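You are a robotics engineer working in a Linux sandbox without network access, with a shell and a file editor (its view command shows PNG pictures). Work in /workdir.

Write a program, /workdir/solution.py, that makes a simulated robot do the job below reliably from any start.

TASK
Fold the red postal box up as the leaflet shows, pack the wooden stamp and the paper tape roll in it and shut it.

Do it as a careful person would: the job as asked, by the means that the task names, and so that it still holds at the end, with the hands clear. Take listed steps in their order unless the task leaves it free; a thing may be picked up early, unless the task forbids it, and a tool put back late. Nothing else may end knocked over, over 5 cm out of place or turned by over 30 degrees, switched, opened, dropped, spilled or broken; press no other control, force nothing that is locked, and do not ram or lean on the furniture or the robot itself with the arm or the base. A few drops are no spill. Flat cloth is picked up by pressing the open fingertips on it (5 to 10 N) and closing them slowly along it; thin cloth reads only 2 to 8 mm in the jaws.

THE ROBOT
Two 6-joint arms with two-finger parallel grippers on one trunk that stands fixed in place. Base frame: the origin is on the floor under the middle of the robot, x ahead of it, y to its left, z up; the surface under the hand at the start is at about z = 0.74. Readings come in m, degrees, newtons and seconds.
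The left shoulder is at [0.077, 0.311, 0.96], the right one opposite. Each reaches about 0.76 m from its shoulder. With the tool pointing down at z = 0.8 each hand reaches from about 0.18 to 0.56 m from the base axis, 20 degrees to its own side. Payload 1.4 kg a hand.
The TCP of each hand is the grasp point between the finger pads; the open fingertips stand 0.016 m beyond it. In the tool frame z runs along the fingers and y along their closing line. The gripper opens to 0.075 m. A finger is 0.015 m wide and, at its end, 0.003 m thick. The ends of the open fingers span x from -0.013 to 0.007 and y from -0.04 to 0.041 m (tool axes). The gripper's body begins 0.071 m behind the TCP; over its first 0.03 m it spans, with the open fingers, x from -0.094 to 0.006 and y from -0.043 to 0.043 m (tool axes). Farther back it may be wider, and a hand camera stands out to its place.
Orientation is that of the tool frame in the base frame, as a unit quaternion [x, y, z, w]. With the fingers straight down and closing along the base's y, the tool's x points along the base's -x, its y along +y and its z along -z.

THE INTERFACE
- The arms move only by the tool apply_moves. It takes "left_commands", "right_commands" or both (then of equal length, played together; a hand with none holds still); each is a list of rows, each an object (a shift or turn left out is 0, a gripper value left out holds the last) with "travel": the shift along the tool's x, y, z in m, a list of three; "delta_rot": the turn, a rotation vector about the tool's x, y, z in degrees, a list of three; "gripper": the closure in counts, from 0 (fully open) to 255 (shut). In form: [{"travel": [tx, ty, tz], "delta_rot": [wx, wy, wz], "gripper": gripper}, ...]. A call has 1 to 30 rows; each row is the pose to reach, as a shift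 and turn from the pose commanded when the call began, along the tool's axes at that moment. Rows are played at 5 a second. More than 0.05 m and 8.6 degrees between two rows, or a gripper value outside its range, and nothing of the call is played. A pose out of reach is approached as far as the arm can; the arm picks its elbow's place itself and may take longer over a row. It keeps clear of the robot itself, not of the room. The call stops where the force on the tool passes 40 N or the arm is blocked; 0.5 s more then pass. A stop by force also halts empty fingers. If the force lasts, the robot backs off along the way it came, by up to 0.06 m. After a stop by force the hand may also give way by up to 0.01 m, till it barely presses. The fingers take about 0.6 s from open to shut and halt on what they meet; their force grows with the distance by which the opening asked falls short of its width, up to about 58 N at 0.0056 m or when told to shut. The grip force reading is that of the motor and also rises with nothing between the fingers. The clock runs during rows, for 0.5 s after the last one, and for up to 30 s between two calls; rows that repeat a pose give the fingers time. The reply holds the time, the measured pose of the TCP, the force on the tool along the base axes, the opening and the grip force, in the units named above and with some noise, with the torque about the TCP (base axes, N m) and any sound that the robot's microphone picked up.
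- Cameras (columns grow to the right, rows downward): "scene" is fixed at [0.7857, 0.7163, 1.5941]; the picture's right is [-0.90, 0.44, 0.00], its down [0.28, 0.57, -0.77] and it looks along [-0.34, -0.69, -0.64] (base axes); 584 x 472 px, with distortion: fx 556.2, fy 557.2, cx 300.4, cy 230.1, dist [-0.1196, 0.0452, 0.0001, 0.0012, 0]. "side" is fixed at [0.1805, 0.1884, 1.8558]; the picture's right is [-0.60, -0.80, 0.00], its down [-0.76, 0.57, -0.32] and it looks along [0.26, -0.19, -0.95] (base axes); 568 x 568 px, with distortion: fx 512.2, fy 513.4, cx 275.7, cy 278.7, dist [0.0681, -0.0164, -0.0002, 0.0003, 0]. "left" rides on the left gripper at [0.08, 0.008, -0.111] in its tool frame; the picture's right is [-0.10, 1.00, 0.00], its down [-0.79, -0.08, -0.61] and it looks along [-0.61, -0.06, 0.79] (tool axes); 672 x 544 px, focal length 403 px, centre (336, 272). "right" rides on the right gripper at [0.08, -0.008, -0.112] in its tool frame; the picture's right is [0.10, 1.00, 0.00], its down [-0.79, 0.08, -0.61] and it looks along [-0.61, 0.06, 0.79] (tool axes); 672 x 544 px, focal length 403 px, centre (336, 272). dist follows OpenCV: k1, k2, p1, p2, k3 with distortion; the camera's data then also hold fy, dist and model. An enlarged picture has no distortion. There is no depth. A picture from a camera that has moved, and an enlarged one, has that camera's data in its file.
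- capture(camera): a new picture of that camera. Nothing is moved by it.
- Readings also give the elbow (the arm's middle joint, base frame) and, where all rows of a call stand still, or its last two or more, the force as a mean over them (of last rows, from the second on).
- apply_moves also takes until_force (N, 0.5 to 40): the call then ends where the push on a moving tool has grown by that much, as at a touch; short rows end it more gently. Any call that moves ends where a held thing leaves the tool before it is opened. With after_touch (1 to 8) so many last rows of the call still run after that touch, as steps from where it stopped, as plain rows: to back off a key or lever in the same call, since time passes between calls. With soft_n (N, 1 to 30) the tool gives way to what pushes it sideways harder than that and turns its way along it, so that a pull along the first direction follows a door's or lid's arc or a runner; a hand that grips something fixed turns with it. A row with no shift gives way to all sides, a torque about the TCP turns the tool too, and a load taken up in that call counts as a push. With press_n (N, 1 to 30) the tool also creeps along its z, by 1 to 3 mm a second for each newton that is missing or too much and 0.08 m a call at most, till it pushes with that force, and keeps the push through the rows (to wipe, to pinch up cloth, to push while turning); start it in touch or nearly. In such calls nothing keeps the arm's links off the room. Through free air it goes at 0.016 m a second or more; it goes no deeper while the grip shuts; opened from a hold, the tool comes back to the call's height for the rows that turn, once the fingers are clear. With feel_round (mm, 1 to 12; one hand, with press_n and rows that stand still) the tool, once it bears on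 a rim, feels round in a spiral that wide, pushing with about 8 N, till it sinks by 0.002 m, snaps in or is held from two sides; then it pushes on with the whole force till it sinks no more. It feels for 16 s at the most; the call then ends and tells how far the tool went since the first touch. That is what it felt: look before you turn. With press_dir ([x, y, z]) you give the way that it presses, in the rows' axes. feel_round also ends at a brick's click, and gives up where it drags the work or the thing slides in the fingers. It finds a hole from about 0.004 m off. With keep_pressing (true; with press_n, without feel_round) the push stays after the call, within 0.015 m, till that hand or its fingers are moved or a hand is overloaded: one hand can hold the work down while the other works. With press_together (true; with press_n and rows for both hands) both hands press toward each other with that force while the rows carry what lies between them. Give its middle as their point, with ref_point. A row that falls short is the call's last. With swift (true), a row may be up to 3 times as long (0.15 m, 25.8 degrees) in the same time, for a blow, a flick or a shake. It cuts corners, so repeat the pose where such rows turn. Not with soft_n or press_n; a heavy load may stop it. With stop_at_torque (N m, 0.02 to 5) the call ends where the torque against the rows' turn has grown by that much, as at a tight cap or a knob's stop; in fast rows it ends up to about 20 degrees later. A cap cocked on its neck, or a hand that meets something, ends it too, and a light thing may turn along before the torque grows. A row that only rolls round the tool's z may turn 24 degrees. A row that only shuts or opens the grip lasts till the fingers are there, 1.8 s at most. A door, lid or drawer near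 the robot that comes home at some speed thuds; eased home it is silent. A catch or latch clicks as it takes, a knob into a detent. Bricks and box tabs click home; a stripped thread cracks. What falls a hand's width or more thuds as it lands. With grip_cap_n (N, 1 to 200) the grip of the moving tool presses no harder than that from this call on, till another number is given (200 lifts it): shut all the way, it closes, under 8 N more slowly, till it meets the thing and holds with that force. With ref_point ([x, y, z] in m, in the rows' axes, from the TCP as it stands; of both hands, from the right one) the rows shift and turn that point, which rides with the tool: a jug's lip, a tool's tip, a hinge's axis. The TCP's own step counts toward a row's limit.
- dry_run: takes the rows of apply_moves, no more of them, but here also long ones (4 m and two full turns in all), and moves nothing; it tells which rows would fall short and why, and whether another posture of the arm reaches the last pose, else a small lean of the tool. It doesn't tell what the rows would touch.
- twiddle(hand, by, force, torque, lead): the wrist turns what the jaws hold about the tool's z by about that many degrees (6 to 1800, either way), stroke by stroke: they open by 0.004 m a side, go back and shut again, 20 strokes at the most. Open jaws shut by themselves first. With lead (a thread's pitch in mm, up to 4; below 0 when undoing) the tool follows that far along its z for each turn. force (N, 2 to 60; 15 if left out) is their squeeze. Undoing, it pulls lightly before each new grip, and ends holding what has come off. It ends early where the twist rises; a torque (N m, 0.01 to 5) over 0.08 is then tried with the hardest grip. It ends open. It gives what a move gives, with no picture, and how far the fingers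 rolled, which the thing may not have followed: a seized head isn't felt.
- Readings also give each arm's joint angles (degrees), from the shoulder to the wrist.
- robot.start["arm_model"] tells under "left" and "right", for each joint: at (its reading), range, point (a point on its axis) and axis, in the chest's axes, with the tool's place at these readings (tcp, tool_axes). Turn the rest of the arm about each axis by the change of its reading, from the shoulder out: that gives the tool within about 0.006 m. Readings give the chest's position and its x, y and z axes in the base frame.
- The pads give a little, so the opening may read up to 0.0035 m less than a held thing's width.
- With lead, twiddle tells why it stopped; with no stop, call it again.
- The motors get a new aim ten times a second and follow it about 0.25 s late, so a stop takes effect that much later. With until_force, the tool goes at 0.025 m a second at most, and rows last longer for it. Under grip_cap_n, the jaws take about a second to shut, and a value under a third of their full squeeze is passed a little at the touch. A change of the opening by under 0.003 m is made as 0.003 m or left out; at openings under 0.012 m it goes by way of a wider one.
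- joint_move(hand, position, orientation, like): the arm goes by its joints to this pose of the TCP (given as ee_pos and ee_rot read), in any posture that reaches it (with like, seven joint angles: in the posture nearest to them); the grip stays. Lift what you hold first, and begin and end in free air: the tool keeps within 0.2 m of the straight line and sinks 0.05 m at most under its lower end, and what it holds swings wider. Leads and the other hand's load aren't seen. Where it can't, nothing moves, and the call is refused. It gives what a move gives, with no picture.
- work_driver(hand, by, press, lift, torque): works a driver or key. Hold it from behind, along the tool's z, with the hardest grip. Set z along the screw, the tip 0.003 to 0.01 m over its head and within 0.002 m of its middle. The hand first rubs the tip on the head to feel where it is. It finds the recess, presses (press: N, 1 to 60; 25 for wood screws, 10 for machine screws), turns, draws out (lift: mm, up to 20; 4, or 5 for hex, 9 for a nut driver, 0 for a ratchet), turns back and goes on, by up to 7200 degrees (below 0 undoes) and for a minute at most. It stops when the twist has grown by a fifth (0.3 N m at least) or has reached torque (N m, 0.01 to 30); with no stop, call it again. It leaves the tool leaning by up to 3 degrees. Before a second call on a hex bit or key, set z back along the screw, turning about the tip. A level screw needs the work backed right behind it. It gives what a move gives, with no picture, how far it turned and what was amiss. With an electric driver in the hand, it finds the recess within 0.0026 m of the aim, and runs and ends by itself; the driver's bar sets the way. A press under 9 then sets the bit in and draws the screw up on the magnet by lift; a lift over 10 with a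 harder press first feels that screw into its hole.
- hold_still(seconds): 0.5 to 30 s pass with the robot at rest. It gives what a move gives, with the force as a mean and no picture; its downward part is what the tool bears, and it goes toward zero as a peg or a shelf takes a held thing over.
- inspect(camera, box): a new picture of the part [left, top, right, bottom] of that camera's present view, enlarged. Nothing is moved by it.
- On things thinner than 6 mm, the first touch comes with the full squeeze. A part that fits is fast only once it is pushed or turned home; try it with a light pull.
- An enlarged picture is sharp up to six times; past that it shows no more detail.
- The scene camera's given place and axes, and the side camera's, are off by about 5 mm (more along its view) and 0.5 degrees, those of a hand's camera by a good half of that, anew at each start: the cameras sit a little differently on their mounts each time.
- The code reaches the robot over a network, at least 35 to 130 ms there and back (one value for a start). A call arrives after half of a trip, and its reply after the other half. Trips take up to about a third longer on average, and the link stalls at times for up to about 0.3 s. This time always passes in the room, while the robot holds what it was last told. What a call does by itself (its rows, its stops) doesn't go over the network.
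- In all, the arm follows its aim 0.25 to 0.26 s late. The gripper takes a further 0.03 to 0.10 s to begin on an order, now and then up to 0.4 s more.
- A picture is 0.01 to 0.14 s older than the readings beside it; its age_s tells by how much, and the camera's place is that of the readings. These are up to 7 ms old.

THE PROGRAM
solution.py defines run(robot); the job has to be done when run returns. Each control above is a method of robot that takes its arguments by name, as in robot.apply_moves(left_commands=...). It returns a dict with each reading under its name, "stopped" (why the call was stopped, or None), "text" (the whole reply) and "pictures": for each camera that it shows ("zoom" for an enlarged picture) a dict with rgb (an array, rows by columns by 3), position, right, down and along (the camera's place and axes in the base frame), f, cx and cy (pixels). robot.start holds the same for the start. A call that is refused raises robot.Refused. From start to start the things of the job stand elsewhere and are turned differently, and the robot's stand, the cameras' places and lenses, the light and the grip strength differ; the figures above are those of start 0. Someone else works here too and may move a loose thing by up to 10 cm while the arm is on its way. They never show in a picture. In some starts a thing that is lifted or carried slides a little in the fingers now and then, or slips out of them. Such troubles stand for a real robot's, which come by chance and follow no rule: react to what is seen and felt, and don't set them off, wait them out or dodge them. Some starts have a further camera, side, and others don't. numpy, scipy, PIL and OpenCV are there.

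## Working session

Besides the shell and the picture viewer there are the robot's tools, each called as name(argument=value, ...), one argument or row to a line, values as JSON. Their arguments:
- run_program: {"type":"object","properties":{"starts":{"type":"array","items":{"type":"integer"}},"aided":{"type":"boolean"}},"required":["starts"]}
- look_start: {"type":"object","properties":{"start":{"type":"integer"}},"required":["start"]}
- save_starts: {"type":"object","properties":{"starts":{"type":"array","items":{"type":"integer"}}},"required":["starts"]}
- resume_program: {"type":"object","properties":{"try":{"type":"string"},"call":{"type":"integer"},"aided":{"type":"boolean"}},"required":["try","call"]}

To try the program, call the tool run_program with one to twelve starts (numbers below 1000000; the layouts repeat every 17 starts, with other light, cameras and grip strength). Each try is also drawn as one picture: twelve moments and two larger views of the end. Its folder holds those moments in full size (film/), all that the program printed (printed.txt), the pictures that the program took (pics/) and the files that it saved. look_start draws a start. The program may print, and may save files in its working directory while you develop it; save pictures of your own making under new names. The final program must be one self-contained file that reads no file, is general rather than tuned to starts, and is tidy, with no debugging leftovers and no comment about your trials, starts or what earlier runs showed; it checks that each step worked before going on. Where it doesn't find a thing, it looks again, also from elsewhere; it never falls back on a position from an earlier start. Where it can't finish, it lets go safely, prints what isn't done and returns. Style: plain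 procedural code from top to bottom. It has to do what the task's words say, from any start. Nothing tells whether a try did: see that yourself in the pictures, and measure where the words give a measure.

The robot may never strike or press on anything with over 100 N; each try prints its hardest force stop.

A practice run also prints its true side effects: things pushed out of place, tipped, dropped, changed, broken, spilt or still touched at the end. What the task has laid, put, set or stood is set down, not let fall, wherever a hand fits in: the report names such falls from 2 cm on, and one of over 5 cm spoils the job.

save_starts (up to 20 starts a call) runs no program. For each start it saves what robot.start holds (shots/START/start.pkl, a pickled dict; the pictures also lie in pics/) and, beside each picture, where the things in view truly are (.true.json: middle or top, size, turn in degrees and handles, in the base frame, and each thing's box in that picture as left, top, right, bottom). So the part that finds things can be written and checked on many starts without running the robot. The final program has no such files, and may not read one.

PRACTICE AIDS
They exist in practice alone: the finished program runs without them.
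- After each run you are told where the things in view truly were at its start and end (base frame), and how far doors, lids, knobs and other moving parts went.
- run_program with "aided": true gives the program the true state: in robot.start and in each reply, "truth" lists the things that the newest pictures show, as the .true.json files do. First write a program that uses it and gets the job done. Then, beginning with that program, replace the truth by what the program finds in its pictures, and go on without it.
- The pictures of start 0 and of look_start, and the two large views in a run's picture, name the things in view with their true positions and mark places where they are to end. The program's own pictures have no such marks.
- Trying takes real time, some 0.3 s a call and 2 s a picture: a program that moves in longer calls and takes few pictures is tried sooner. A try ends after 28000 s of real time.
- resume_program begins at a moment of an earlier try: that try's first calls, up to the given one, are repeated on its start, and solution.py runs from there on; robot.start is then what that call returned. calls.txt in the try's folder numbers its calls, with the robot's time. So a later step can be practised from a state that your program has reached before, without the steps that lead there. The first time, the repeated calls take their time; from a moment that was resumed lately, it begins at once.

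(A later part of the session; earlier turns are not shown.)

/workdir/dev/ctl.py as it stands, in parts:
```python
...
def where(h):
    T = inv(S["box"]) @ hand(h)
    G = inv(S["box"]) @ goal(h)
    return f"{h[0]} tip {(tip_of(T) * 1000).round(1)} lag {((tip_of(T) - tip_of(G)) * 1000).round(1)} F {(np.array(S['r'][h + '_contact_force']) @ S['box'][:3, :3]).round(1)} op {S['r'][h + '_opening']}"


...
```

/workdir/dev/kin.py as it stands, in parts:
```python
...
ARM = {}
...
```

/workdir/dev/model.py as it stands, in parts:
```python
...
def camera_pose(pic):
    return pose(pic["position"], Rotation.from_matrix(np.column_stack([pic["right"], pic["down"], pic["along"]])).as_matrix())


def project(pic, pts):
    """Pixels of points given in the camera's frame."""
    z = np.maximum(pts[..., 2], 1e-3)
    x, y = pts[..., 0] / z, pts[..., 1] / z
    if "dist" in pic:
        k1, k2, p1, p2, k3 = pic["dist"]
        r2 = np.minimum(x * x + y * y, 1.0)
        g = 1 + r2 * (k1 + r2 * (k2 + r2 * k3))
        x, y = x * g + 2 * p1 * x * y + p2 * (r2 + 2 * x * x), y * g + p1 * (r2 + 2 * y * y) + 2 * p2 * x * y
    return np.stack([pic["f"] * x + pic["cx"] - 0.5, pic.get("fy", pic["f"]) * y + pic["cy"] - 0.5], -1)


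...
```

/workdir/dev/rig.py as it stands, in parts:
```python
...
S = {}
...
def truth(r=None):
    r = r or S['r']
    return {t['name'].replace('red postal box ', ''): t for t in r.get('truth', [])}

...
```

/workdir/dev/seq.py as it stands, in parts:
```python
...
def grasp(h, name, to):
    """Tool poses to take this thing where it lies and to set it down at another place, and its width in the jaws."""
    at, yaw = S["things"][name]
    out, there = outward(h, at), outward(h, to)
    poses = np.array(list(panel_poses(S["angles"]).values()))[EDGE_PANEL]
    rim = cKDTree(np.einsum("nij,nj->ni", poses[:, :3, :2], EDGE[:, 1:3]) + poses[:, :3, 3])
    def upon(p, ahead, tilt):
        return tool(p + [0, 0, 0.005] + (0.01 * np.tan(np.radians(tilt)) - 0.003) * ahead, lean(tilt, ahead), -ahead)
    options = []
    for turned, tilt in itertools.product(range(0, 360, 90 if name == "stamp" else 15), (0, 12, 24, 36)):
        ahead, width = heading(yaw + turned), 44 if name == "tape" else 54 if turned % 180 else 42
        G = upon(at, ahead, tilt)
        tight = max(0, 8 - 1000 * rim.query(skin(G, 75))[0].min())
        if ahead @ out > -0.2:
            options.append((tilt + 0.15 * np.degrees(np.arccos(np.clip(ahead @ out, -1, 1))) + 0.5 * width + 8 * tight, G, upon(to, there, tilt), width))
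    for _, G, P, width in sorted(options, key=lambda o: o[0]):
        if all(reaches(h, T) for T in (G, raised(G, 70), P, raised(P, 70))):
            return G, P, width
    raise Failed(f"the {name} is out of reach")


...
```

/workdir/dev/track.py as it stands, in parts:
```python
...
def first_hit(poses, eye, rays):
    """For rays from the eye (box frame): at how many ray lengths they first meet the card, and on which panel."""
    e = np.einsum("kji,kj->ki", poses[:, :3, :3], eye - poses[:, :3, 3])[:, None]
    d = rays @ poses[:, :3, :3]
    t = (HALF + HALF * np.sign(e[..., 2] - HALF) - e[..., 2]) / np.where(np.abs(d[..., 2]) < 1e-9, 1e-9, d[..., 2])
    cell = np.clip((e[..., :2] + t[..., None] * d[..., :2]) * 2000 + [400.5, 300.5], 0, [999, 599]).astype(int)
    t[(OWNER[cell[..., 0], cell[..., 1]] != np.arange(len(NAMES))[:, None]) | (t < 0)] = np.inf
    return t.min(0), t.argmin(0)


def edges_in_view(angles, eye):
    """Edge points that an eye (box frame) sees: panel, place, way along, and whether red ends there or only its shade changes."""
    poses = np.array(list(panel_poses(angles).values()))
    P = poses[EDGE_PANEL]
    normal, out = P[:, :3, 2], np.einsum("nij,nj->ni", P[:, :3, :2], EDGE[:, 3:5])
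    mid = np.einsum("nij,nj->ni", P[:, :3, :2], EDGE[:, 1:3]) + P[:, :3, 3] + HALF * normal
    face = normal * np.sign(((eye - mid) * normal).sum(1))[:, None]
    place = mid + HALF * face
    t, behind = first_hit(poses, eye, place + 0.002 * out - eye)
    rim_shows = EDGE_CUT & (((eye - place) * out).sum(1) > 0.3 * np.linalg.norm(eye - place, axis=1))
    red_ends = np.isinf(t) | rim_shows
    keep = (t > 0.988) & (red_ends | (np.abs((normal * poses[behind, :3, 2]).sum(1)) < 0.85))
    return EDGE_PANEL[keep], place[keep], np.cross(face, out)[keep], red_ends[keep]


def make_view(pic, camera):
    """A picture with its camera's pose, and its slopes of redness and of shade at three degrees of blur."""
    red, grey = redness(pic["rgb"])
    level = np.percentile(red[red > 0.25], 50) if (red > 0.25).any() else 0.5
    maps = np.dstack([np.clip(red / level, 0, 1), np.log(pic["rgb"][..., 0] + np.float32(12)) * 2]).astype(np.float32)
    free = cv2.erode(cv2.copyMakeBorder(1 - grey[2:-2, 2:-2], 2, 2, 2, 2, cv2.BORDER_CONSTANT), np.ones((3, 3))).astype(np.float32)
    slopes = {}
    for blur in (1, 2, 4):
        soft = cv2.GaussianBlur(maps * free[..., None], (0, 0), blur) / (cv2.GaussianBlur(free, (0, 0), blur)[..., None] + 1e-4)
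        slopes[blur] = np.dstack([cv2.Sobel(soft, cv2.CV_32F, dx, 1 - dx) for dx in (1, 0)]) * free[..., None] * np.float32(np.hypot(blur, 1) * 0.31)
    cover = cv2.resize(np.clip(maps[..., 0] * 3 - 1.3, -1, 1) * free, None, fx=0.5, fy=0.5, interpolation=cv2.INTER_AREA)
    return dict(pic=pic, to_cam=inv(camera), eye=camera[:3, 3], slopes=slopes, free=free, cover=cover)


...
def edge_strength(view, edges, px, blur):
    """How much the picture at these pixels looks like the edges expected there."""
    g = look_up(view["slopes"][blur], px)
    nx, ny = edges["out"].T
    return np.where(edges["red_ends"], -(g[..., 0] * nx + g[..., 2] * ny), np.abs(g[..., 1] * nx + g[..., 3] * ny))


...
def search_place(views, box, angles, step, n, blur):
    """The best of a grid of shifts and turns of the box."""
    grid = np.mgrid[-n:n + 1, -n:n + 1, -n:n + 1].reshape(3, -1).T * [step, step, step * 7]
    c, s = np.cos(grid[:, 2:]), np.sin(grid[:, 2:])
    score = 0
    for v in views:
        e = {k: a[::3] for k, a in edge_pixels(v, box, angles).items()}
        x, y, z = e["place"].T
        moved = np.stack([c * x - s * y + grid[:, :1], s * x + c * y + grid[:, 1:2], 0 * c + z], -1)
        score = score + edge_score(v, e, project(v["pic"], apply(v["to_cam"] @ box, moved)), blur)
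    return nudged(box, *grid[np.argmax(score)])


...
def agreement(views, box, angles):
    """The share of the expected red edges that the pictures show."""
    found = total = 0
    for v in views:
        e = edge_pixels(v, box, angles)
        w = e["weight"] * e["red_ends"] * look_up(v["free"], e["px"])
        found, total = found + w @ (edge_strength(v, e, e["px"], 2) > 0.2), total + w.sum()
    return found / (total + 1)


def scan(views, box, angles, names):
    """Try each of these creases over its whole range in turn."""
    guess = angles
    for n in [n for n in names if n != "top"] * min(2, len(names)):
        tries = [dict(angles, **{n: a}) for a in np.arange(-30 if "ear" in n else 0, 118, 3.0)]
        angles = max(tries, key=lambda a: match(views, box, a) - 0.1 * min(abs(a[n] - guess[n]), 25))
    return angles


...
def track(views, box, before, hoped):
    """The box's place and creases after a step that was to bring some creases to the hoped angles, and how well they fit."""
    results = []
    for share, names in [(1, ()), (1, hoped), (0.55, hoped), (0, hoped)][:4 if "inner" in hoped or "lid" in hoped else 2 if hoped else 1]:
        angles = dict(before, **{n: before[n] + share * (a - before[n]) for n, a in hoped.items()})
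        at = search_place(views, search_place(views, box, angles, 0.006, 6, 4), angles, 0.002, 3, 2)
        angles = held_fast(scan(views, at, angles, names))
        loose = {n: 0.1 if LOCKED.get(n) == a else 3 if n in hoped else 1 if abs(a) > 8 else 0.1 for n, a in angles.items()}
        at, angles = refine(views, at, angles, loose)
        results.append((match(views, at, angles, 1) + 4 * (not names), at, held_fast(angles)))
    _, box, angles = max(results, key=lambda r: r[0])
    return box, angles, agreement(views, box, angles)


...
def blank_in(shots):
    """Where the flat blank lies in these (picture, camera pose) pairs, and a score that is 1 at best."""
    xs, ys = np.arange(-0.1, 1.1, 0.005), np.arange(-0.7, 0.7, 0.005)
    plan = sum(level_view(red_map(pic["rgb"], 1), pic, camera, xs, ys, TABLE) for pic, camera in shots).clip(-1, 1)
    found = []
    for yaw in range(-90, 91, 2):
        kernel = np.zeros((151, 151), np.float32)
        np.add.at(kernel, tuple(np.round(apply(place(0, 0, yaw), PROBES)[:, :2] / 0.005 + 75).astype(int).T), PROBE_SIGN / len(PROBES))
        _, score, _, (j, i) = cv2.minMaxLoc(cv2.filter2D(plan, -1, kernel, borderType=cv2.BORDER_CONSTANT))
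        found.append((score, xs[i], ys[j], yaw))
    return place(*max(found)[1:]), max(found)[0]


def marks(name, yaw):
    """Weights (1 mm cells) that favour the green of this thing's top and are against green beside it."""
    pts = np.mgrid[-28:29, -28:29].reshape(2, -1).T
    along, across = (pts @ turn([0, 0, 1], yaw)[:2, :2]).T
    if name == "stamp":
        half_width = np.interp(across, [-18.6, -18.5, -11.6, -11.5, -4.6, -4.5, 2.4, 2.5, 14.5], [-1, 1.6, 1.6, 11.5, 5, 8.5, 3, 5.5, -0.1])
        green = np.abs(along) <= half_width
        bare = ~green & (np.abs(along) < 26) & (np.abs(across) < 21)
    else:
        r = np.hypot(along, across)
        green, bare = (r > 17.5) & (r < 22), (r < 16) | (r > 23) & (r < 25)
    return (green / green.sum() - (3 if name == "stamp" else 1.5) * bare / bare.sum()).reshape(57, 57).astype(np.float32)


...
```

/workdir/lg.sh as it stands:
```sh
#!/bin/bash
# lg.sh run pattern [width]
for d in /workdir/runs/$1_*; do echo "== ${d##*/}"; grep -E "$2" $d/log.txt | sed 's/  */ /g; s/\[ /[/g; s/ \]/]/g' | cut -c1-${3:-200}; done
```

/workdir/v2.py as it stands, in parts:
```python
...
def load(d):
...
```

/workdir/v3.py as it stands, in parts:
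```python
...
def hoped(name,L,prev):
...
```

```bash
cd /workdir; ./lg.sh 056 "LOOK|DO |FAILED|ABORT|STOPPED|packed|MISS|low fit|trim|cal " 170 | grep -v start33
```

```text
== 056_start32
[23] cal 0.9306 8
[40] DO drag
[53] LOOK fit 0.84 box 0.380,-0.001,1.1 t=86 ERR -0.5,-0.1,0.5 
[84] cal 1.312 22
[86] trim 544 0.1394 [0.5664 -0.5114 0.7964] [-0.008 0.1049 -0.3884]
[87] trim 522 0.1187 [0.2214 1.3061 0.1025] [0.274 -0.2324 0.1739]
[87] DO side right
[104] LOOK fit 0.92 box 0.377,-0.003,0.9 right side=86 right front ear=-12 right back ear=-13 t=199 ERR 0.2,1.9,0.0 
[104] DO side left
[121] LOOK fit 0.97 box 0.377,-0.003,1.1 left side=88 left front ear=-13 left back ear=-12 t=250 ERR -0.2,0.8,0.3 
[121] DO carry
[132] LOOK fit 0.97 box 0.384,0.001,0.1 t=270 ERR 1.6,0.5,0.2 
[132] DO ear right front
[145] LOOK fit 0.91 box 0.385,-0.000,0.2 right front ear=87 t=302 ERR 1.9,-0.8,0.3 
[145] DO ear left front
[158] LOOK fit 0.89 box 0.384,0.002,-0.0 left front ear=88 t=335 ERR 1.2,1.3,0.1 
[158] DO tip_front
[171] LOOK fit 0.94 box 0.385,0.003,0.3 front=31 t=364 ERR 2.2,0.2,0.5 
[171] DO roll_over right
[183] STOPPED stopped in row 3 (right hand): the held thing left the tool; the commanded pose is now the
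[185] STOPPED stopped in row 3 (right hand): the held thing left the tool; the commanded pose is now the
[204] LOOK fit 0.88 box 0.386,-0.001,0.3 front=89 top=90 inner=90 t=420 ERR 2.2,0.8,-0.6 top:94(-4) inner:85(+5)
[204] DO carry
[215] LOOK fit 0.93 box 0.333,0.001,-0.1 t=442 ERR 2.1,0.5,0.0 
[215] DO back_ear right
[228] LOOK fit 0.88 box 0.334,0.001,-0.4 right back ear=88 t=471 ERR 1.7,0.3,-0.3 
[228] DO back_ear left
[241] LOOK fit 0.90 box 0.333,0.001,-0.3 left back ear=88 t=501 ERR 2.2,0.1,-0.2 
[241] DO tip_back
[253] LOOK fit 0.91 box 0.334,0.002,-0.3 back=27 t=530 ERR 3.2,0.4,-0.1 
[253] DO lid_panel right flap
[273] LOOK fit 0.92 box 0.332,-0.006,1.6 flap=75 back=25 t=565 ERR 0.6,0.5,-0.3 
[273] DO lid_panel right right wing
[296] LOOK fit 0.93 box 0.331,-0.004,1.5 right wing=89 back=24 t=609 ERR 1.2,1.1,0.7 
[296] DO lid_panel left left wing
[318] LOOK fit 0.91 box 0.328,-0.007,0.9 left wing=83 back=24 t=652 ERR 1.5,-0.3,0.0 
[318] DO carry
[329] LOOK fit 0.91 box 0.348,0.000,-0.4 t=672 ERR 2.0,0.3,-0.2 
[343] packed stamp [0.007 0.0326 0.] 317
[358] packed tape [0.0074 -0.0344 0.] 0
[362] LOOK fit 0.91 box 0.348,-0.001,-0.4 t=725 ERR 1.7,-1.6,-0.3 
[362] DO shut
[386] LOOK fit 0.81 box 0.341,0.006,1.0 back=90 lid=92 flap=85 t=779 ERR -0.2,0.2,-0.8 left wing:88(-5)
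[23] cal 0.873 8
[40] DO drag
[53] low fit 0.07188
[55] low fit 0.04233
[55] LOOK fit 0.29 box 0.312,-0.137,-34.0 t=85 ERR -46.6,-0.3,1.8 
[55] ABORT the box cannot be made out
== 056_start34
[23] cal 0.8526 8
[50] DO drag
[64] LOOK fit 0.83 box 0.385,-0.003,-0.1 t=87 ERR -0.1,-1.4,0.2 
[99] cal 1.342 24
[101] trim 526 0.1035 [-0.3516 -0.1558 0.507] [0.2101 0.1475 -0.3073]
[102] trim 531 0.09942 [-0.4133 -0.2463 -0.2217] [0.1063 -0.1679 0.1402]
[102] DO side right
[119] LOOK fit 0.92 box 0.382,-0.000,0.2 right side=85 right front ear=-13 right back ear=-14 t=200 ERR -0.2,2.0,0.1 
[119] DO side left
[136] LOOK fit 0.98 box 0.382,-0.000,0.2 left side=88 left front ear=-13 left back ear=-13 t=249 ERR 1.0,0.8,0.1 
[136] DO ear right front
[149] LOOK fit 0.91 box 0.383,-0.002,0.5 right front ear=87 t=282 ERR 1.5,-0.8,0.3 
[149] DO ear left front
[162] LOOK fit 0.90 box 0.384,-0.000,0.0 left front ear=87 t=314 ERR 2.1,1.2,-0.1 
[162] DO tip_front
[175] LOOK fit 0.90 box 0.382,0.001,0.1 front=30 t=342 ERR 1.3,1.0,1.0 right back ear:-7(-6)
[175] DO roll_over right
[204] LOOK fit 0.92 box 0.384,-0.002,1.1 front=89 top=90 inner=90 t=389 ERR 1.2,0.2,-0.0 right back ear:-7(-5)
[204] DO carry
[215] LOOK fit 0.87 box 0.334,-0.001,0.6 t=410 ERR 2.3,0.5,0.5 right back ear:-7(-4)
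[215] DO back_ear right
[228] LOOK fit 0.89 box 0.333,-0.001,-0.1 right back ear=86 t=438 ERR 1.8,0.6,-0.2 
[228] DO back_ear left
[241] LOOK fit 0.89 box 0.334,-0.002,-0.0 left back ear=88 t=466 ERR 2.2,-0.4,-0.2 
[241] DO tip_back
[253] LOOK fit 0.90 box 0.333,-0.002,-0.3 back=28 t=493 ERR 2.9,0.2,-0.4 top:86(+4)
[253] DO lid_panel right flap
[273] LOOK fit 0.91 box 0.332,-0.008,1.2 flap=71 back=25 t=526 ERR -0.3,0.5,0.0 top:86(+4)
[273] DO carry
[284] LOOK fit 0.91 box 0.334,-0.003,-0.2 t=544 ERR 1.5,0.6,-0.3 top:86(+4)
[284] DO lid_panel right right wing
[308] LOOK fit 0.91 box 0.332,0.000,-0.5 right wing=84 back=24 t=586 ERR 1.2,0.4,0.4 top:86(+4)
[308] DO lid_panel left left wing
[331] LOOK fit 0.92 box 0.330,-0.004,-0.7 left wing=83 back=24 t=627 ERR 1.3,-0.3,0.1 top:86(+4)
[331] DO lid_panel left left wing
[350] LOOK fit 0.91 box 0.331,-0.004,-0.7 left wing=91 back=24 t=665 ERR 1.5,-0.5,0.1 top:86(+4)
[364] packed stamp [0.0067 0.0319 0.] 317
[379] packed tape [0.0075 -0.0341 0.] 0
[383] LOOK fit 0.91 box 0.331,-0.004,-1.0 t=715 ERR 1.6,-1.1,-0.1 top:86(+4)
[383] DO shut
[407] LOOK fit 0.81 box 0.329,-0.000,-0.3 back=90 lid=92 flap=85 t=766 ERR 0.6,0.2,-0.4 right wing:88(-4)
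== 056_start43
[22] cal 1.114 8
[25] DO drag
[38] LOOK fit 0.82 box 0.388,-0.004,-0.0 t=60 ERR -1.0,-2.8,0.5 
[69] cal 1.397 22
[71] trim 553 0.1971 [0.5063 1.2229 1.3367] [0.3294 0.0597 -0.2093]
[72] trim 522 0.1348 [-2.0301 -0.305 1.326] [0.1431 0.0449 0.2761]
[72] DO side right
[89] LOOK fit 0.92 box 0.385,0.000,0.3 right side=86 right front ear=-15 right back ear=-15 t=168 ERR -0.1,1.5,0.1 
[89] DO side left
[106] LOOK fit 0.97 box 0.385,0.000,0.5 left side=88 left front ear=-13 left back ear=-12 t=217 ERR 0.1,1.3,0.2 
[106] DO ear right front
[119] LOOK fit 0.95 box 0.386,-0.001,0.5 right front ear=87 t=250 ERR 0.7,-0.1,0.2 
[119] DO ear left front
[132] LOOK fit 0.90 box 0.386,0.000,0.4 left front ear=87 t=282 ERR 1.5,1.4,0.1 left side:82(+4)
[132] DO tip_front
[145] LOOK fit 0.93 box 0.385,0.000,0.5 front=31 t=309 ERR 1.1,0.7,0.2 
[145] DO roll_over right
[158] STOPPED stopped in row 3 (right hand): the held thing left the tool; the commanded pose is now the
[179] LOOK fit 0.87 box 0.387,-0.005,1.5 front=89 top=90 inner=90 t=362 ERR 2.2,0.6,0.3 top:94(-4) inner:85(+5)
[179] DO carry
[190] LOOK fit 0.91 box 0.333,-0.001,0.2 t=383 ERR 1.8,0.9,-0.0 
[190] DO back_ear right
[203] LOOK fit 0.91 box 0.333,-0.002,-0.1 right back ear=87 t=411 ERR 2.4,0.8,-0.3 
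[203] DO back_ear left
[216] LOOK fit 0.91 box 0.333,-0.002,-0.3 left back ear=88 t=440 ERR 2.0,-0.4,-0.6 
[216] DO tip_back
[220] MISS 0.002123 {'left': array([28., 68., 56., 85., 76., 23.]), 'right': array([25., 68., 55., 88., 75., 25.])}
[221] MISS 0.002123 {'left': array([44., 25., 136., -13., 116., 34.]), 'right': array([42., 26., 135., -9., 115., 36.])}
[228] LOOK fit 0.90 box 0.335,-0.001,0.2 back=27 t=467 ERR 2.0,0.2,0.0 
[228] DO lid_panel right flap
[254] LOOK fit 0.90 box 0.330,-0.001,-1.0 flap=73 back=25 t=508 ERR -0.0,0.1,-0.2 
[254] DO lid_panel right right wing
[277] LOOK fit 0.88 box 0.331,-0.001,-0.6 right wing=86 back=23 t=550 ERR 1.8,0.8,0.1 
[277] DO lid_panel left left wing
[300] LOOK fit 0.88 box 0.330,-0.003,-0.1 left wing=89 back=24 t=591 ERR 1.5,0.5,-0.4 
[300] DO carry
[311] LOOK fit 0.91 box 0.350,-0.001,0.2 t=610 ERR 2.0,0.2,-0.0 
[325] packed stamp [0.0071 0.0318 0.] 317
[340] packed tape [0.0078 -0.0322 0.] 0
[344] LOOK fit 0.91 box 0.349,-0.002,0.1 t=659 ERR 0.7,-1.2,-0.1 
[344] DO shut
[368] LOOK fit 0.81 box 0.344,0.005,-0.1 back=90 lid=92 flap=85 t=710 ERR -0.0,0.1,-0.4 
```

```bash
cd /workdir; cat runs/056_start33/printed.txt | head; cat sheet.py; python3 - <<'E'
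import cv2,numpy as np
fs=['07_64s','08_71s','09_82s']
ims=[cv2.imread(f'runs/056_start33/film/{f}.png') for f in fs]
print([i.shape for i in ims])
cv2.imwrite('/tmp/a.png',np.hstack(ims))
E
```

```text
Stopped: the box cannot be made out. Not done: laying out the flat box; folding up the sides; folding and locking the front wall; folding the back ears and wall; folding the flap and the wings; packing the stamp and the tape; shutting the lid
import sys,glob
from PIL import Image, ImageDraw
# sheet.py out cols width files...
out,cols,w=sys.argv[1],int(sys.argv[2]),int(sys.argv[3]); fs=sys.argv[4:]
ims=[Image.open(f).convert('RGB') for f in fs]
h=max(int(m.size[1]*w/m.size[0]) for m in ims)
W=Image.new('RGB',(w*min(cols,len(ims)),h*((len(ims)+cols-1)//cols)))
for i,(m,f) in enumerate(zip(ims,fs)):
    m=m.resize((w,int(m.size[1]*w/m.size[0])),Image.LANCZOS); ImageDraw.Draw(m).text((3,3),f.split('/')[-1][:-4],fill=(255,255,0),stroke_width=1,stroke_fill=(0,0,0)); W.paste(m,((i%cols)*w,(i//cols)*h))
W.save(out)
[(400, 640, 3), (400, 640, 3), (400, 640, 3)]
```

View /tmp/a.png

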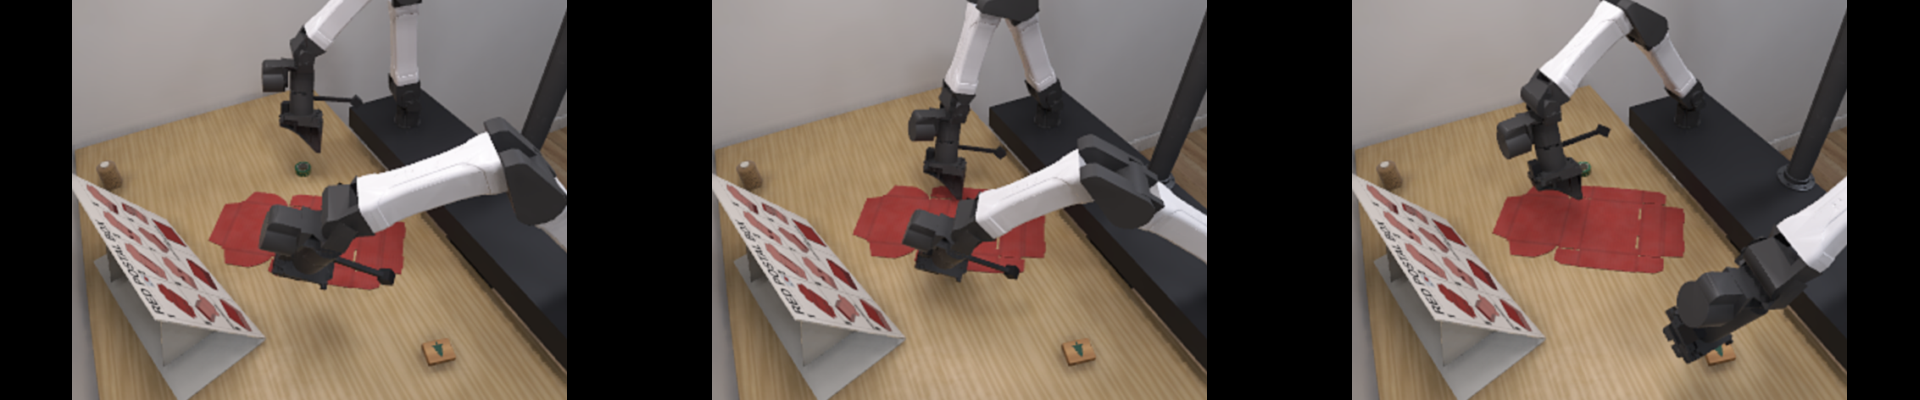

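```bash
cd /workdir; cat > e24.py <<'E'
import sys,pickle; sys.path.insert(0,'dev')
from job import *
import rig
d=sys.argv[1]
for n in range(int(sys.argv[2]),int(sys.argv[3])):
    st=pickle.load(open(f'runs/{d}/st/{n}.pkl','rb')); S.update(st['S']); ARM.update(st['ARM'])
    t=truth().get('red postal box')
    print(n, round(S['r']['clock'],1), t and (np.round(t['centre'],4), t['yaw']+90), where('left'), where('right'))
E
python3 e24.py 056_start33 40 51; grep -h "l tip" runs/056_start3[24]/log.txt runs/056_start43/log.txt | grep "r tip" | grep -E "^\[(3|4|5|6)[0-9]\]" | cut -c1-220
```

```text
40 61.9 (array([ 0.377, -0.122,  0.741]), -37.0) l tip [-256.7  248.1   85.2] lag [-260.4   69.5  -15.3] F [ 0.   0.3 -0.8] op 0.0576 r tip [  86.5 -274.7  189.3] lag [ 20.2 -96.1  88.8] F [0.8 0.4 0.7] op 0.075
41 64.2 (array([ 0.377, -0.122,  0.741]), -37.0) l tip [  4.1 178.5 100.1] lag [-30.9  38.9  49.6] F [-6.7 -1.7 -0.1] op 0.0 r tip [  63.8 -178.9   98.8] lag [ 28.8 -39.3  48.3] F [ 0.7 -1.4  0.9] op 0.0
42 65.4 (array([ 0.377, -0.122,  0.741]), -37.0) l tip [ 34.8 138.7  50.9] lag [-0.2 -0.9 45.4] F [-2.5 -1.1  1.1] op 0.0 r tip [  34.1 -141.    49.5] lag [-0.9 -1.4 44. ] F [-0.5 -0.9  1.6] op 0.0
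43 66.8 (array([ 0.377, -0.122,  0.741]), -37.0) l tip [ 34.6 137.6   4.4] lag [-0.4 -1.   3.9] F [-1.9 -0.1  2. ] op 0.0 r tip [  33.3 -140.1    4.3] lag [-1.7 -1.5  3.8] F [0.5 0.  0.3] op 0.0
44 68.8 (array([ 0.377, -0.122,  0.741]), -37.0) l tip [ 33.8 138.5   0.9] lag [-1.2  7.9  0.4] F [-0.   1.   6.6] op 0.0 r tip [  32.2 -140.9   -2.2] lag [ -2.8 -10.3  -2.7] F [ 1.2 -0.6  7.8] op 0.0
45 71.3 (array([ 0.356, -0.151,  0.742]), -33.0) l tip [24.5 96.   3. ] lag [ 153.2 -139.     2.5] F [-1.1  0.7  0.5] op 0.0 r tip [  49.9 -105.9    7.1] lag [  14.9 -137.3    6.6] F [-0.4 -0.7  0.3] op 0.0
46 76.6 (array([ 0.356, -0.151,  0.742]), -33.0) l tip [ 30.4 103.7   6.4] lag [ -4.6 -26.9   5.9] F [ 0.9 -1.  -1.6] op 0.0 r tip [  37.5 -102.4    6.6] lag [ 2.5 28.2  6.1] F [-2.6 -0.9  0.4] op 0.0
47 78.0 (array([ 0.356, -0.151,  0.742]), -33.0) l tip [ 32.4 103.9   7.1] lag [  0.  -26.7   6.6] F [-0.8 -0.1 -2.7] op 0.0 r tip [  37.1 -102.5    6. ] lag [ 0.  28.1  5.5] F [-0.8 -0.4  0.6] op 0.0
48 79.2 (array([ 0.356, -0.152,  0.741]), -33.0) l tip [ 35.1 125.8   2. ] lag [  2.6 -16.8 -48.5] F [ 1.9  0.1 -0.8] op 0.0 r tip [  36.9 -124.     3.5] lag [ -0.1  18.6 -47. ] F [-1.3  0.9  0.9] op 0.0
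49 80.5 (array([ 0.356, -0.154,  0.741]), -34.0) l tip [ 32.5 141.8  49.4] lag [  0.  -50.8 -51.1] F [-0.3 -0.2 -1.2] op 0.0 r tip [  35.4 -142.6   48.1] lag [ -1.7  50.  -52.4] F [ 0.4  0.8 -1.3] op 0.0
50 81.7 (array([ 0.356, -0.154,  0.741]), -34.0) l tip [ 30.5 191.2 101.1] lag [  79.5    1.2 -143.9] F [ 0.3 -0.8 -2. ] op 0.0 r tip [  35.5 -192.2   98.9] lag [  84.5   -2.2 -146.1] F [-1.   0.6 -1.8] op 0.0
[45] box=0.456,-0.051,21,t0 l tip [ 36.6 127.5  -0.1] lag [ 1.6 -3.1 -0.6] F [-2.4  7.2  2.9] op 0.0 r tip [  33.9 -127.8    0.4] lag [-1.1  2.8 -0.1] F [ 3.3 -6.  -0.2] op 0.0
[46] box=0.392,-0.005,3,t0 l tip [ 41.2 119.7   0.4] lag [  6.2 -10.9  -0.2] F [ 2.6  3.3 -0.3] op 0.0 r tip [  47.2 -136.     0.6] lag [12.2 -5.4  0.1] F [ 4.3 -5.1 -0.3] op 0.0
[47] box=0.380,0.003,2,t0 l tip [ 31.4 126.9   0.4] lag [-3.6 -3.7 -0.2] F [0.7 3.4 1. ] op 0.0 r tip [  33.4 -129.2    0.2] lag [-1.6  1.4 -0.3] F [ 2.1 -5.6 -0.6] op 0.0
[55] box=0.388,-0.019,-7,t0 l tip [ 35.2 122.1  -0.7] lag [ 0.2 -8.5 -1.2] F [-0.7  4.4  2.2] op 0.0 r tip [  34.4 -133.9    0.5] lag [-0.6 -3.3 -0. ] F [-1.6 -8.4  4. ] op 0.0
[56] box=0.388,-0.002,-2,t0 l tip [ 38.8 121.6  -0.3] lag [ 3.8 -9.  -0.8] F [ 1.7  3.3 -0.3] op 0.0 r tip [  29.8 -135.2    0.5] lag [-5.2 -4.6  0. ] F [-3.  -6.7  3.5] op 0.0
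[57] box=0.387,-0.001,0,t0 l tip [ 36.  124.   -0.3] lag [ 1.  -6.6 -0.8] F [ 0.9  3.2 -0.8] op 0.0 r tip [  32.1 -132.5    0.7] lag [-2.9 -1.9  0.2] F [-1.4 -7.2  2.7] op 0.0
[58] box=0.388,0.000,0,t0 l tip [ 36.1 125.2  -0.4] lag [ 1.1 -5.4 -0.9] F [2.7 2.4 0.7] op 0.0 r tip [  33.  -131.4    0.7] lag [-2.  -0.8  0.2] F [-2.8 -7.9  2.8] op 0.0
[30] box=0.446,-0.043,-13,t0 l tip [ 33.6 128.3   0. ] lag [-1.4 -2.3 -0.5] F [0.9 5.5 3. ] op 0.0 r tip [  32.9 -128.8   -0.8] lag [-2.1  1.8 -1.3] F [-2.4 -7.9  2.5] op 0.0
[31] box=0.377,-0.006,0,t0 l tip [ 41.1 126.    0.6] lag [ 6.1 -4.6  0.1] F [ 2.1  3.3 -0.8] op 0.0 r tip [  41.5 -131.7   -0.7] lag [ 6.5 -1.1 -1.2] F [ 3.2 -5.9  0.2] op 0.0
[32] box=0.374,-0.006,-1,t0 l tip [ 38.4 126.5   0.4] lag [ 3.4 -4.1 -0.1] F [ 1.6  4.5 -0.2] op 0.0 r tip [  37.4 -131.2   -0.3] lag [ 2.4 -0.6 -0.8] F [ 2.3 -5.4 -0.8] op 0.0
```

```bash
cd /workdir; grep -n -A22 "^def drag" dev/seq_050.bak | cut -c1-200 | head -60
```

```text
467:def drag(to):
468-    """Slide the flat blank to this place under the open fingertips of one hand."""
469-    tag("drag")
470-    h = "left" if S["box"][1, 3] + to[1, 3] > 0 else "right"
471-    D = to @ inv(S["box"])
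472-    p = apply(S["box"], [-0.015, SIGN[h] * 0.02, 0.003])
473-    out = turn([0, 0, 1], -yaw_of(D) / 2) @ outward(h, (p + apply(D, p)) / 2)
474-    G = next(T for T in (tool(p, lean(t, out), -out) for t in (8, 16, 24, 32, 40)) if reaches(h, T) and reaches(h, D @ T) and reaches(h, raised(T, 60)))
475-    swing(**{h: raised(G, 60), OTHER[h]: park_pose(OTHER[h])}, grips={h: counts(70)})
476-    move(**{h: raised(G, 6)}, hold=1)
477-    move(**{h: G}, push={h: ramp([0, 0, -7])}, hold=3)
478-    way = unit(apply(D, p) - p) @ S["box"][:3, :3]
479-    move(**{h: D @ G}, step=0.01, ang=2.5, push={h: 1.5 * way + [0, 0, -7]}, hold=2)
480-    log(tline(), where(h))
481-    force = 1.5 * way
482-    for _ in range(3):
483-        behind = lag(h) * [1, 1, 0]
484-        if np.linalg.norm(behind) < 4:
485-            break
486-        force = np.clip(force + 0.15 * behind, -7, 7)
487-        move(**{h: D @ G}, push={h: force + [0, 0, -7]}, hold=2)
488-        log(tline(), where(h))
489-    S["aim"][h] = joints(h)
```

```bash
cd /workdir; for d in runs/05[2-5]_*; do n=$(grep -n "l tip.*r tip" $d/log.txt | head -1 | cut -d: -f2- | cut -c1-200); echo "${d##*/} $n"; done
```

```text
052_start16 [41] box=0.379,-0.122,-36,t0 l tip [ 31.6 129.2   2. ] lag [-3.4 -1.4  1.5] F [0.1 6.5 0.8] op 0.0 r tip [  42.1 -124.4   -0.2] lag [ 7.1  6.2 -0.7] F [ 0.2 -4.9  1.5] op 0.0
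052_start18 [41] box=0.318,-0.006,-2,t0 l tip [ 36.1 127.2  -0.3] lag [ 1.1 -3.4 -0.8] F [-2.9  5.8  0.8] op 0.0 r tip [  37.  -124.9   -0.5] lag [ 2.   5.7 -1. ] F [-1.4 -4.9  2. ] op 0.0
052_start21 [27] box=0.452,-0.016,18,t0 l tip [ 33.5 125.9  -1.3] lag [-1.5 -4.7 -1.8] F [-2.   6.4  0.9] op 0.0 r tip [  31.4 -129.7    1.3] lag [-3.6  0.9  0.8] F [-2.8 -5.2  0. ] op 0.0
052_start26 [40]  l tip [ 35.1 128.5   0.1] lag [ 0.1 -2.1 -0.4] F [-2.   6.9  1.9] op 0.0 r tip [  33.8 -127.8   -0.9] lag [-1.2  2.8 -1.4] F [-2.9 -7.2  0.9] op 0.0
052_start29 [55] box=0.376,-0.187,10,t0 l tip [ 33.5 130.8  -0.6] lag [-1.5  0.2 -1.1] F [-1.1  7.5  0.6] op 0.0 r tip [  34.2 -126.1    1. ] lag [-0.8  4.5  0.5] F [ 1.7 -7.3 -0.2] op 0.0
052_start31 [27] box=0.296,0.002,1,t0 l tip [ 35.7 125.6  -0.5] lag [ 0.7 -5.  -1. ] F [-2.3  5.4  1.7] op 0.0 r tip [  37.6 -126.9   -0.6] lag [ 2.6  3.7 -1.1] F [-1.8 -5.1  2.1] op 0.0
053_start16 [41] box=0.378,-0.122,-36,t0 l tip [ 33.2 129.8   2. ] lag [-1.8 -0.8  1.5] F [0.2 6.2 0.5] op 0.0 r tip [  42.5 -124.6   -0.4] lag [ 7.5  6.  -0.9] F [ 0.3 -6.6  0.1] op 0.0
053_start18 [41] box=0.318,-0.008,-2,t0 l tip [ 37.8 125.9   0.2] lag [ 2.8 -4.7 -0.3] F [-2.6  6.3  0.5] op 0.0 r tip [  35.7 -126.7   -0.4] lag [ 0.7  3.9 -0.9] F [-1.  -5.1  1.1] op 0.0
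053_start21 [27] box=0.451,-0.015,18,t0 l tip [ 34.1 126.8  -1.4] lag [-0.9 -3.8 -1.9] F [-1.1  6.   1.5] op 0.0 r tip [  33.9 -129.2    1.5] lag [-1.1  1.4  1. ] F [ 0.8 -5.8  0.2] op 0.0
053_start26 [27] box=0.446,-0.043,-13,t0 l tip [ 34.7 128.1   0. ] lag [-0.3 -2.5 -0.5] F [-1.6  6.3  2.5] op 0.0 r tip [  34.  -128.9   -1. ] lag [-1.   1.7 -1.5] F [ 0.9 -6.6  1.6] op 0.0
053_start29 [55] box=0.376,-0.189,10,t0 l tip [ 34.5 129.2  -0.3] lag [-0.5 -1.4 -0.8] F [-2.4  8.   0. ] op 0.0 r tip [  34.3 -127.1    1. ] lag [-0.7  3.5  0.5] F [ 3.  -7.  -0.1] op 0.0
053_start31 [27] box=0.297,0.002,1,t0 l tip [ 38.4 125.   -0.3] lag [ 3.4 -5.6 -0.8] F [-1.6  5.3  0.8] op 0.0 r tip [  35.6 -127.2   -0.5] lag [ 0.6  3.4 -1. ] F [-2.3 -5.4  3.3] op 0.0
054_start16 [255] box=0.338,0.007,2,t18 backwall=27 l tip [195.1  22.5  21.6] lag [-1.1  0.5 -0.5] F [-4.   0.7  1.4] op 0.0 r tip [280.6 -52.6   7.3] lag [ 1.9 -0.9  1. ] F [-5.8 -1.8  1.8] op 0.0
055_start19 [27] box=0.415,0.011,13,t0 l tip [ 34.3 127.4   0.3] lag [-0.7 -3.2 -0.2] F [-2.2  6.3  2.7] op 0.0 r tip [  35.5 -127.6   -0.8] lag [ 0.5  3.  -1.3] F [-2.5 -4.7  2.3] op 0.0
055_start20 [27] box=0.334,0.029,-11,t0 l tip [ 33.4 135.3  -0.1] lag [-1.6  4.7 -0.6] F [0.2 8.8 5.1] op 0.0 r tip [  37.5 -121.6    0.3] lag [ 2.5  9.  -0.2] F [-0.8 -4.2  0.6] op 0.0
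055_start22 [27] box=0.376,-0.006,10,t0 l tip [ 32.4 127.2  -0.9] lag [-2.6 -3.4 -1.4] F [-1.4  5.9  1.4] op 0.0 r tip [  35.  -129.5   -1. ] lag [ 0.   1.1 -1.5] F [-2.8 -5.8  2.1] op 0.0
055_start23 [27] box=0.399,-0.035,17,t0 l tip [ 32.7 127.6  -0.5] lag [-2.3 -3.  -1. ] F [-1.4  6.6  1.4] op 0.0 r tip [  34.7 -126.7   -0. ] lag [-0.2  3.9 -0.5] F [ 1.9 -6.6 -0.5] op 0.0
055_start24 [41] box=0.345,-0.130,16,t0 l tip [ 35.5 128.3   0.3] lag [ 0.5 -2.3 -0.2] F [0.  6.2 1.6] op 0.0 r tip [  32.9 -125.9    1.4] lag [-2.1  4.7  0.9] F [ 2.6 -6.1  1.2] op 0.0
055_start25 [27] box=0.364,-0.022,-13,t0 l tip [ 33.8 123.3  -0. ] lag [-1.2 -7.3 -0.5] F [-4.   4.7  3. ] op 0.0 r tip [  32.7 -132.7    0.1] lag [-2.3 -2.1 -0.4] F [-0.7 -6.   1.9] op 0.0
055_start27 [41] box=0.393,0.030,17,t0 l tip [ 34.4 133.5  -0.6] lag [-0.6  2.9 -1.1] F [-1.5  7.9  3.8] op 0.0 r tip [  33.6 -123.1   -2.3] lag [-1.4  7.5 -2.8] F [-3.9 -3.7  1.4] op 0.0
055_start28 [41] box=0.365,-0.064,-8,t0 l tip [ 30.9 129.9  -0.9] lag [-4.1 -0.7 -1.4] F [-2.4  7.4  1.6] op 0.0 r tip [  36.1 -126.    -0.6] lag [ 1.1  4.6 -1.1] F [-1.  -4.8  2.6] op 0.0
```

```bash
mkdir -p /workdir/src; cd /workdir/src; cat > a.py <<'E'
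"""Fold the red postal box, pack the stamp and the tape in it, and shut it.

The flat blank is found by its colour and serves as the target on which both arms are calibrated. Each crease is then
folded past its angle, as card springs back, and after each fold the hands' cameras measure the box against a model of it.

Poses are 4 x 4 matrices. The box's frame has its origin under the middle of the box's floor, x toward the lid, y to the
left and z up. Places given in that frame for the fingers are in mm, forces in N, crease angles in degrees from flat.
In the folds, h is the working hand, o the other one, and s is 1 on the left and -1 on the right.
"""
import itertools
import re

import cv2
import numpy as np
from scipy.optimize import least_squares
from scipy.spatial import cKDTree
from scipy.spatial.transform import Rotation

HANDS = ("left", "right")
OTHER = {"left": "right", "right": "left"}
SIGN = {"left": 1, "right": -1}
TABLE = 0.74
BACK = [-1, 0, 0]

STATE = {}  # what is known of the robot, the box and the things
ARM = {}  # the geometry of each arm


class Failed(Exception):
    """A step did not go as it should."""


def need(condition, otherwise):
    if not condition:
        raise Failed(otherwise)


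# ---------------------------------------------------------------- Geometry

def unit(v):
    v = np.asarray(v, float)
    return v / np.linalg.norm(v)


def rot(vec):
    x, y, z = vec
    a = (x * x + y * y + z * z) ** 0.5
    if a < 1e-12:
        return np.eye(3)
    k = np.array([[0, -z, y], [z, 0, -x], [-y, x, 0]]) / a
    return np.eye(3) + np.sin(a) * k + (1 - np.cos(a)) * (k @ k)


def rotvec(R):
    w = np.array([R[2, 1] - R[1, 2], R[0, 2] - R[2, 0], R[1, 0] - R[0, 1]]) / 2
    s, c = np.linalg.norm(w), (np.trace(R) - 1) / 2
    if s < 1e-4:
        return w if c > 0 else Rotation.from_matrix(R).as_rotvec()
    return w * np.arctan2(s, c) / s


def turn(axis, degrees):
    return rot(unit(axis) * np.radians(degrees))


def pose(p=(0, 0, 0), R=None):
    T = np.eye(4)
    T[:3, 3] = p
    if R is not None:
        T[:3, :3] = R
    return T


def inv(T):
    return pose(-T[:3, :3].T @ T[:3, 3], T[:3, :3].T)


def apply(T, pts):
    return np.asarray(pts, float) @ T[:3, :3].T + T[:3, 3]


def twist(x, about=(0, 0, 0)):
    """A shift by x[:3] and a turn by x[3:] about a point."""
    R = rot(x[3:6])
    return pose(about - R @ about + x[:3], R)


def blend(A, B, t):
    return pose(A[:3, 3] + t * (B[:3, 3] - A[:3, 3]), rot(t * rotvec(B[:3, :3] @ A[:3, :3].T)) @ A[:3, :3])


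def steps_between(A, B, step, degrees):
    far = np.linalg.norm(B[:3, 3] - A[:3, 3]) / step
    round_ = np.degrees(np.linalg.norm(rotvec(B[:3, :3] @ A[:3, :3].T))) / degrees
    return int(max(1, np.ceil(max(far, round_) - 1e-6)))


def frame(z, x):
    """Orientation with its z along z and its x as near to x as it can be."""
    z = unit(z)
    x = unit(np.asarray(x, float) - z * np.dot(x, z))
    return np.column_stack([x, np.cross(z, x), z])


def heading(degrees):
    return np.array([np.cos(np.radians(degrees)), np.sin(np.radians(degrees)), 0])


def lean(degrees, toward):
    """Tool direction: down, with the fingertips leading toward this level direction."""
    a = np.radians(degrees)
    return np.r_[np.sin(a) * unit(toward[:2]), -np.cos(a)]


def place(x, y, yaw=0):
    return pose([x, y, TABLE], turn([0, 0, 1], yaw))


def yaw_of(T):
    return np.degrees(np.arctan2(T[1, 0], T[0, 0]))


def inside(polygon, pts):
    a, b = polygon, np.roll(polygon, -1, 0)
    x, y = pts[:, :1], pts[:, 1:2]
    dy = np.where(b[:, 1] == a[:, 1], 1e-12, b[:, 1] - a[:, 1])
    crossed = ((a[:, 1] > y) != (b[:, 1] > y)) & (x < a[:, 0] + (y - a[:, 1]) * (b[:, 0] - a[:, 0]) / dy)
    return crossed.sum(1) % 2 == 1


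# ---------------------------------------------------------------- The box

HALF = 0.0014  # half the card's thickness


def blank():
    """The panels as they lie flat: name -> parent, point on the crease, axis of the crease, outline."""
    def both(half):
        return half + [(x, -y) for x, y in half[::-1]]

    panels = {
        "base": (None, (0, 0), (0, 1), both([(-68.6, 81.6), (69.6, 81.6)])),
        "front": ("base", (-68.6, 0), (0, 1), both([(-116, 82.4), (-75, 82.4), (-68.6, 81.2)])),
        "top": ("front", (-116, 0), (0, 1), both([(-124, 78.1), (-116, 78.3)])),
        "inner": ("top", (-124, 0), (0, 1),
                  both([(-168.4, 26.5), (-171.2, 29), (-171.2, 60), (-168.4, 62.5), (-168.4, 75.3), (-124, 78.1)])),
        "back": ("base", (69.6, 0), (0, -1), both([(69.6, 81), (116.8, 81)])),
        "lid": ("back", (116.8, 0), (0, -1), both([(116.8, 77.2), (244.5, 77.2)])),
        "flap": ("lid", (244.5, 0), (0, -1), both([(244.5, 71.6), (283.2, 60)])),
    }
    side = [(-66, 128.4), (66, 128.4), (66, 81.6), (-66, 81.6)]
    front_ear = [(-124.5, 116.4), (-105, 126.6), (-66, 126.6), (-66, 84), (-124.5, 84)]
    back_ear = [(66, 126.6), (101, 126.6), (120.5, 116.4), (120.5, 84), (66, 84)]
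    wing = [(122.8, 76.5), (124.4, 84), (129.5, 92), (138, 100), (150, 107.7), (166, 116), (222, 116), (236.8, 76.5)]
    for h, s in SIGN.items():
        for name, parent, origin, axis, outline in (("side", "base", (0, s * 81.6), (s, 0), side),
                                                    ("front ear", h + " side", (-65.7, 0), (0, 1), front_ear),
                                                    ("back ear", h + " side", (65.7, 0), (0, -1), back_ear),
                                                    ("wing", "lid", (0, s * 76.5), (s, 0), wing)):
            panels[f"{h} {name}"] = parent, origin, axis, [(x, s * y) for x, y in outline[::s]]
    return {name: (parent, np.array([*origin, 1000 * HALF]) / 1000, np.array([*axis, 0.0]), np.array(outline) / 1000)
            for name, (parent, origin, axis, outline) in panels.items()}


PANELS = blank()
NAMES = list(PANELS)
SLOTS = [np.array([(-64.5, a), (-59.8, a), (-59.8, b), (-64.5, b)]) / 1000 for a, b in ((26.6, 63), (-63, -26.6))]
LOCKED = {"front": 89, "top": 90, "inner": 90, "left side": 89, "right side": 89,
          "left front ear": 90, "right front ear": 90}


def panel_poses(angles):
    """Where each panel's flat place has gone, in the box's frame, with the creases at these angles."""
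    poses = {}
    for name, (parent, origin, axis, _) in PANELS.items():
        R = turn(axis, angles.get(name, 0.0))
        poses[name] = poses[parent] @ pose(origin - R @ origin, R) if parent else np.eye(4)
    return poses


def on_blank(pts):
    return np.any([inside(PANELS[name][3], pts) for name in NAMES], 0)


def rim_samples():
    """Points round each panel (panel number, flat place, outward normal), and which of them lie on a crease."""
    rows = []
    for i, name in enumerate(NAMES):
        for polygon in [PANELS[name][3]] + (SLOTS if name == "base" else []):
            for a, b in zip(polygon, np.roll(polygon, -1, 0)):
                n, d = max(1, int(np.linalg.norm(b - a) / 0.003)), unit(b - a)
                rows += [(i, *(a + (b - a) * (j + 0.5) / n), -d[1], d[0]) for j in range(n)]
    rows = np.array(rows)
    beyond = rows[:, 1:3] + 0.0007 * rows[:, 3:5]
    return rows, on_blank(beyond) & ~np.any([inside(slot, beyond) for slot in SLOTS], 0)


RIM, JOINED = rim_samples()
EDGE, EDGE_CUT = RIM[::2], ~JOINED[::2]
EDGE_PANEL = EDGE[:, 0].astype(int)


def flat_probes():
    """Points near the flat blank's outline, and their signs: 1 on the card, -1 beside it."""
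    pts = np.mgrid[-0.2:0.32:0.011, -0.16:0.161:0.01].reshape(2, -1).T
    pts = pts[cKDTree(RIM[~JOINED, 1:3]).query(pts)[0] < 0.03]
    return np.c_[pts, np.full(len(pts), 2 * HALF)], np.where(on_blank(pts), 1.0, -1.0)


def owner_map():
    """Which panel each half millimetre of the flat blank belongs to."""
    img = np.full((1000, 600), -1, np.int16)
    for i, name in enumerate(NAMES):
        corners = np.round((PANELS[name][3][:, ::-1] * 2000 + [300, 400]) * 8)
        cv2.fillPoly(img, [corners.astype(np.int32)], i, cv2.LINE_8, 3)
    return img


def rides_on(panel, crease):
    return panel is not None and (panel == crease or rides_on(PANELS[panel][0], crease))


PROBES, PROBE_SIGN = flat_probes()
OWNER = owner_map()
RIDES = np.array([[rides_on(panel, crease) for crease in NAMES] for panel in NAMES])


def spot(name, angles, flat):
    """Place in the box's frame of a panel's point, given as it lay in the flat blank."""
    return apply(panel_poses(angles)[name], np.array([*flat, 1.4][:3]) / 1000) * 1000


# ---------------------------------------------------------------- The arms

JOINTS = [0, 1, 3, 4, 5, 6]  # the readings of the joints that move
TIP = np.array([0.0, 0.0, 0.016])
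SEED = np.radians([20, 40, 90, 30, 90, 0])
STIFFNESS = np.array([80.0, 80.0, 80.0, 10.0, 11.0, 10.0])
FRICTION = np.radians([0.2, 0.85, 0.5, 0.5, 0.6, 0.5])
LINK_MASSES = (1.5, 1.0, 0.45, 0.4, 0.6)
HULL = np.array([(x, y * s, z) for s in (-1, 1) for x, y, z in (
    (0, 42, 16), (6, 64, -53), (-94, 64, -53), (-94, 43, -86), (108, 20, -104), (108, 20, -135), (-44, 29, -166))]) / 1000

# An arm's calibration holds its joints' offsets, the shift and turn of its base, its joints' sag under load and the
# turn of its camera. These are their likely sizes.
CAL_SIGMA = np.r_[[0.04] * 6, [0.004] * 3, [0.012] * 3, 0, 0.002, 0.004, 0.012, 0.012, 0, [0.005] * 3]


def load_arms(start):
    chest = np.round(start["chest position"], 3)
    for h in HANDS:
        model = start["arm_model"][h]
        axes = Rotation.from_matrix(np.array(model["tool_axes"]).T).as_matrix()
        ARM[h] = dict(at=np.radians(model["at"])[JOINTS], range=np.radians(model["range"])[JOINTS],
                      point=np.array(model["point"])[JOINTS] + chest,
                      axis=np.array([unit(model["axis"][j]) for j in JOINTS]),
                      tool=pose(np.array(model["tcp"]) + chest, axes))


def forward(h, q):
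    """Tool pose, joint points and joint axes at joint angles q."""
    arm = ARM[h]
    R, p = np.eye(3), np.zeros(3)
    points, axes = np.empty((6, 3)), np.empty((6, 3))
    for j in range(6):
        points[j], axes[j] = R @ arm["point"][j] + p, R @ arm["axis"][j]
        R = R @ rot(arm["axis"][j] * (q[j] - arm["at"][j]))
        p = points[j] - R @ arm["point"][j]
    return pose(p, R) @ arm["tool"], points, axes


def inverse(h, T, q, steps, shift=0):
    """Joint angles for tool pose T, found from q, and by how much (m) they miss it."""
    lo, hi = ARM[h]["range"].T + shift
    lo[2] = max(lo[2], 0.2)
    weight = np.array([1, 1, 1, 0.2, 0.2, 0.2])
    for _ in range(steps):
        F, points, axes = forward(h, q)
        error = np.r_[T[:3, 3] - F[:3, 3], rotvec(T[:3, :3] @ F[:3, :3].T)] * weight
        if np.linalg.norm(error) < 1e-5:
            break
        J = np.vstack([np.cross(axes, F[:3, 3] - points).T, axes.T]) * weight[:, None]
        dq = np.linalg.solve(J.T @ J + 1e-5 * np.eye(6), J.T @ error)
        q = np.clip(q + dq * min(1, 0.5 / (np.abs(dq).max() + 1e-9)), lo, hi)
    return q, np.linalg.norm(error)


def gravity(h, q):
    """The joints' torques under the arm's own weight."""
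    F, p, axes = forward(h, q)
    centres = [(p[1] + p[2]) / 2, (p[2] + p[3]) / 2, p[4], p[5], p[5] + 0.05 * F[:3, 2]]
    torque = np.zeros(6)
    for n, (mass, centre) in enumerate(zip(LINK_MASSES, centres), 2):
        d = centre - p[:n]
        torque[:n] += 9.81 * mass * (d[:, 0] * axes[:n, 1] - d[:, 1] * axes[:n, 0])
    return torque


def push_torque(h, q, force):
    """The joints' torques when the fingertips push with this force (box frame)."""
    F, points, axes = forward(h, q)
    return np.cross(axes, apply(F, TIP) - points) @ (STATE["box"][:3, :3] @ force)


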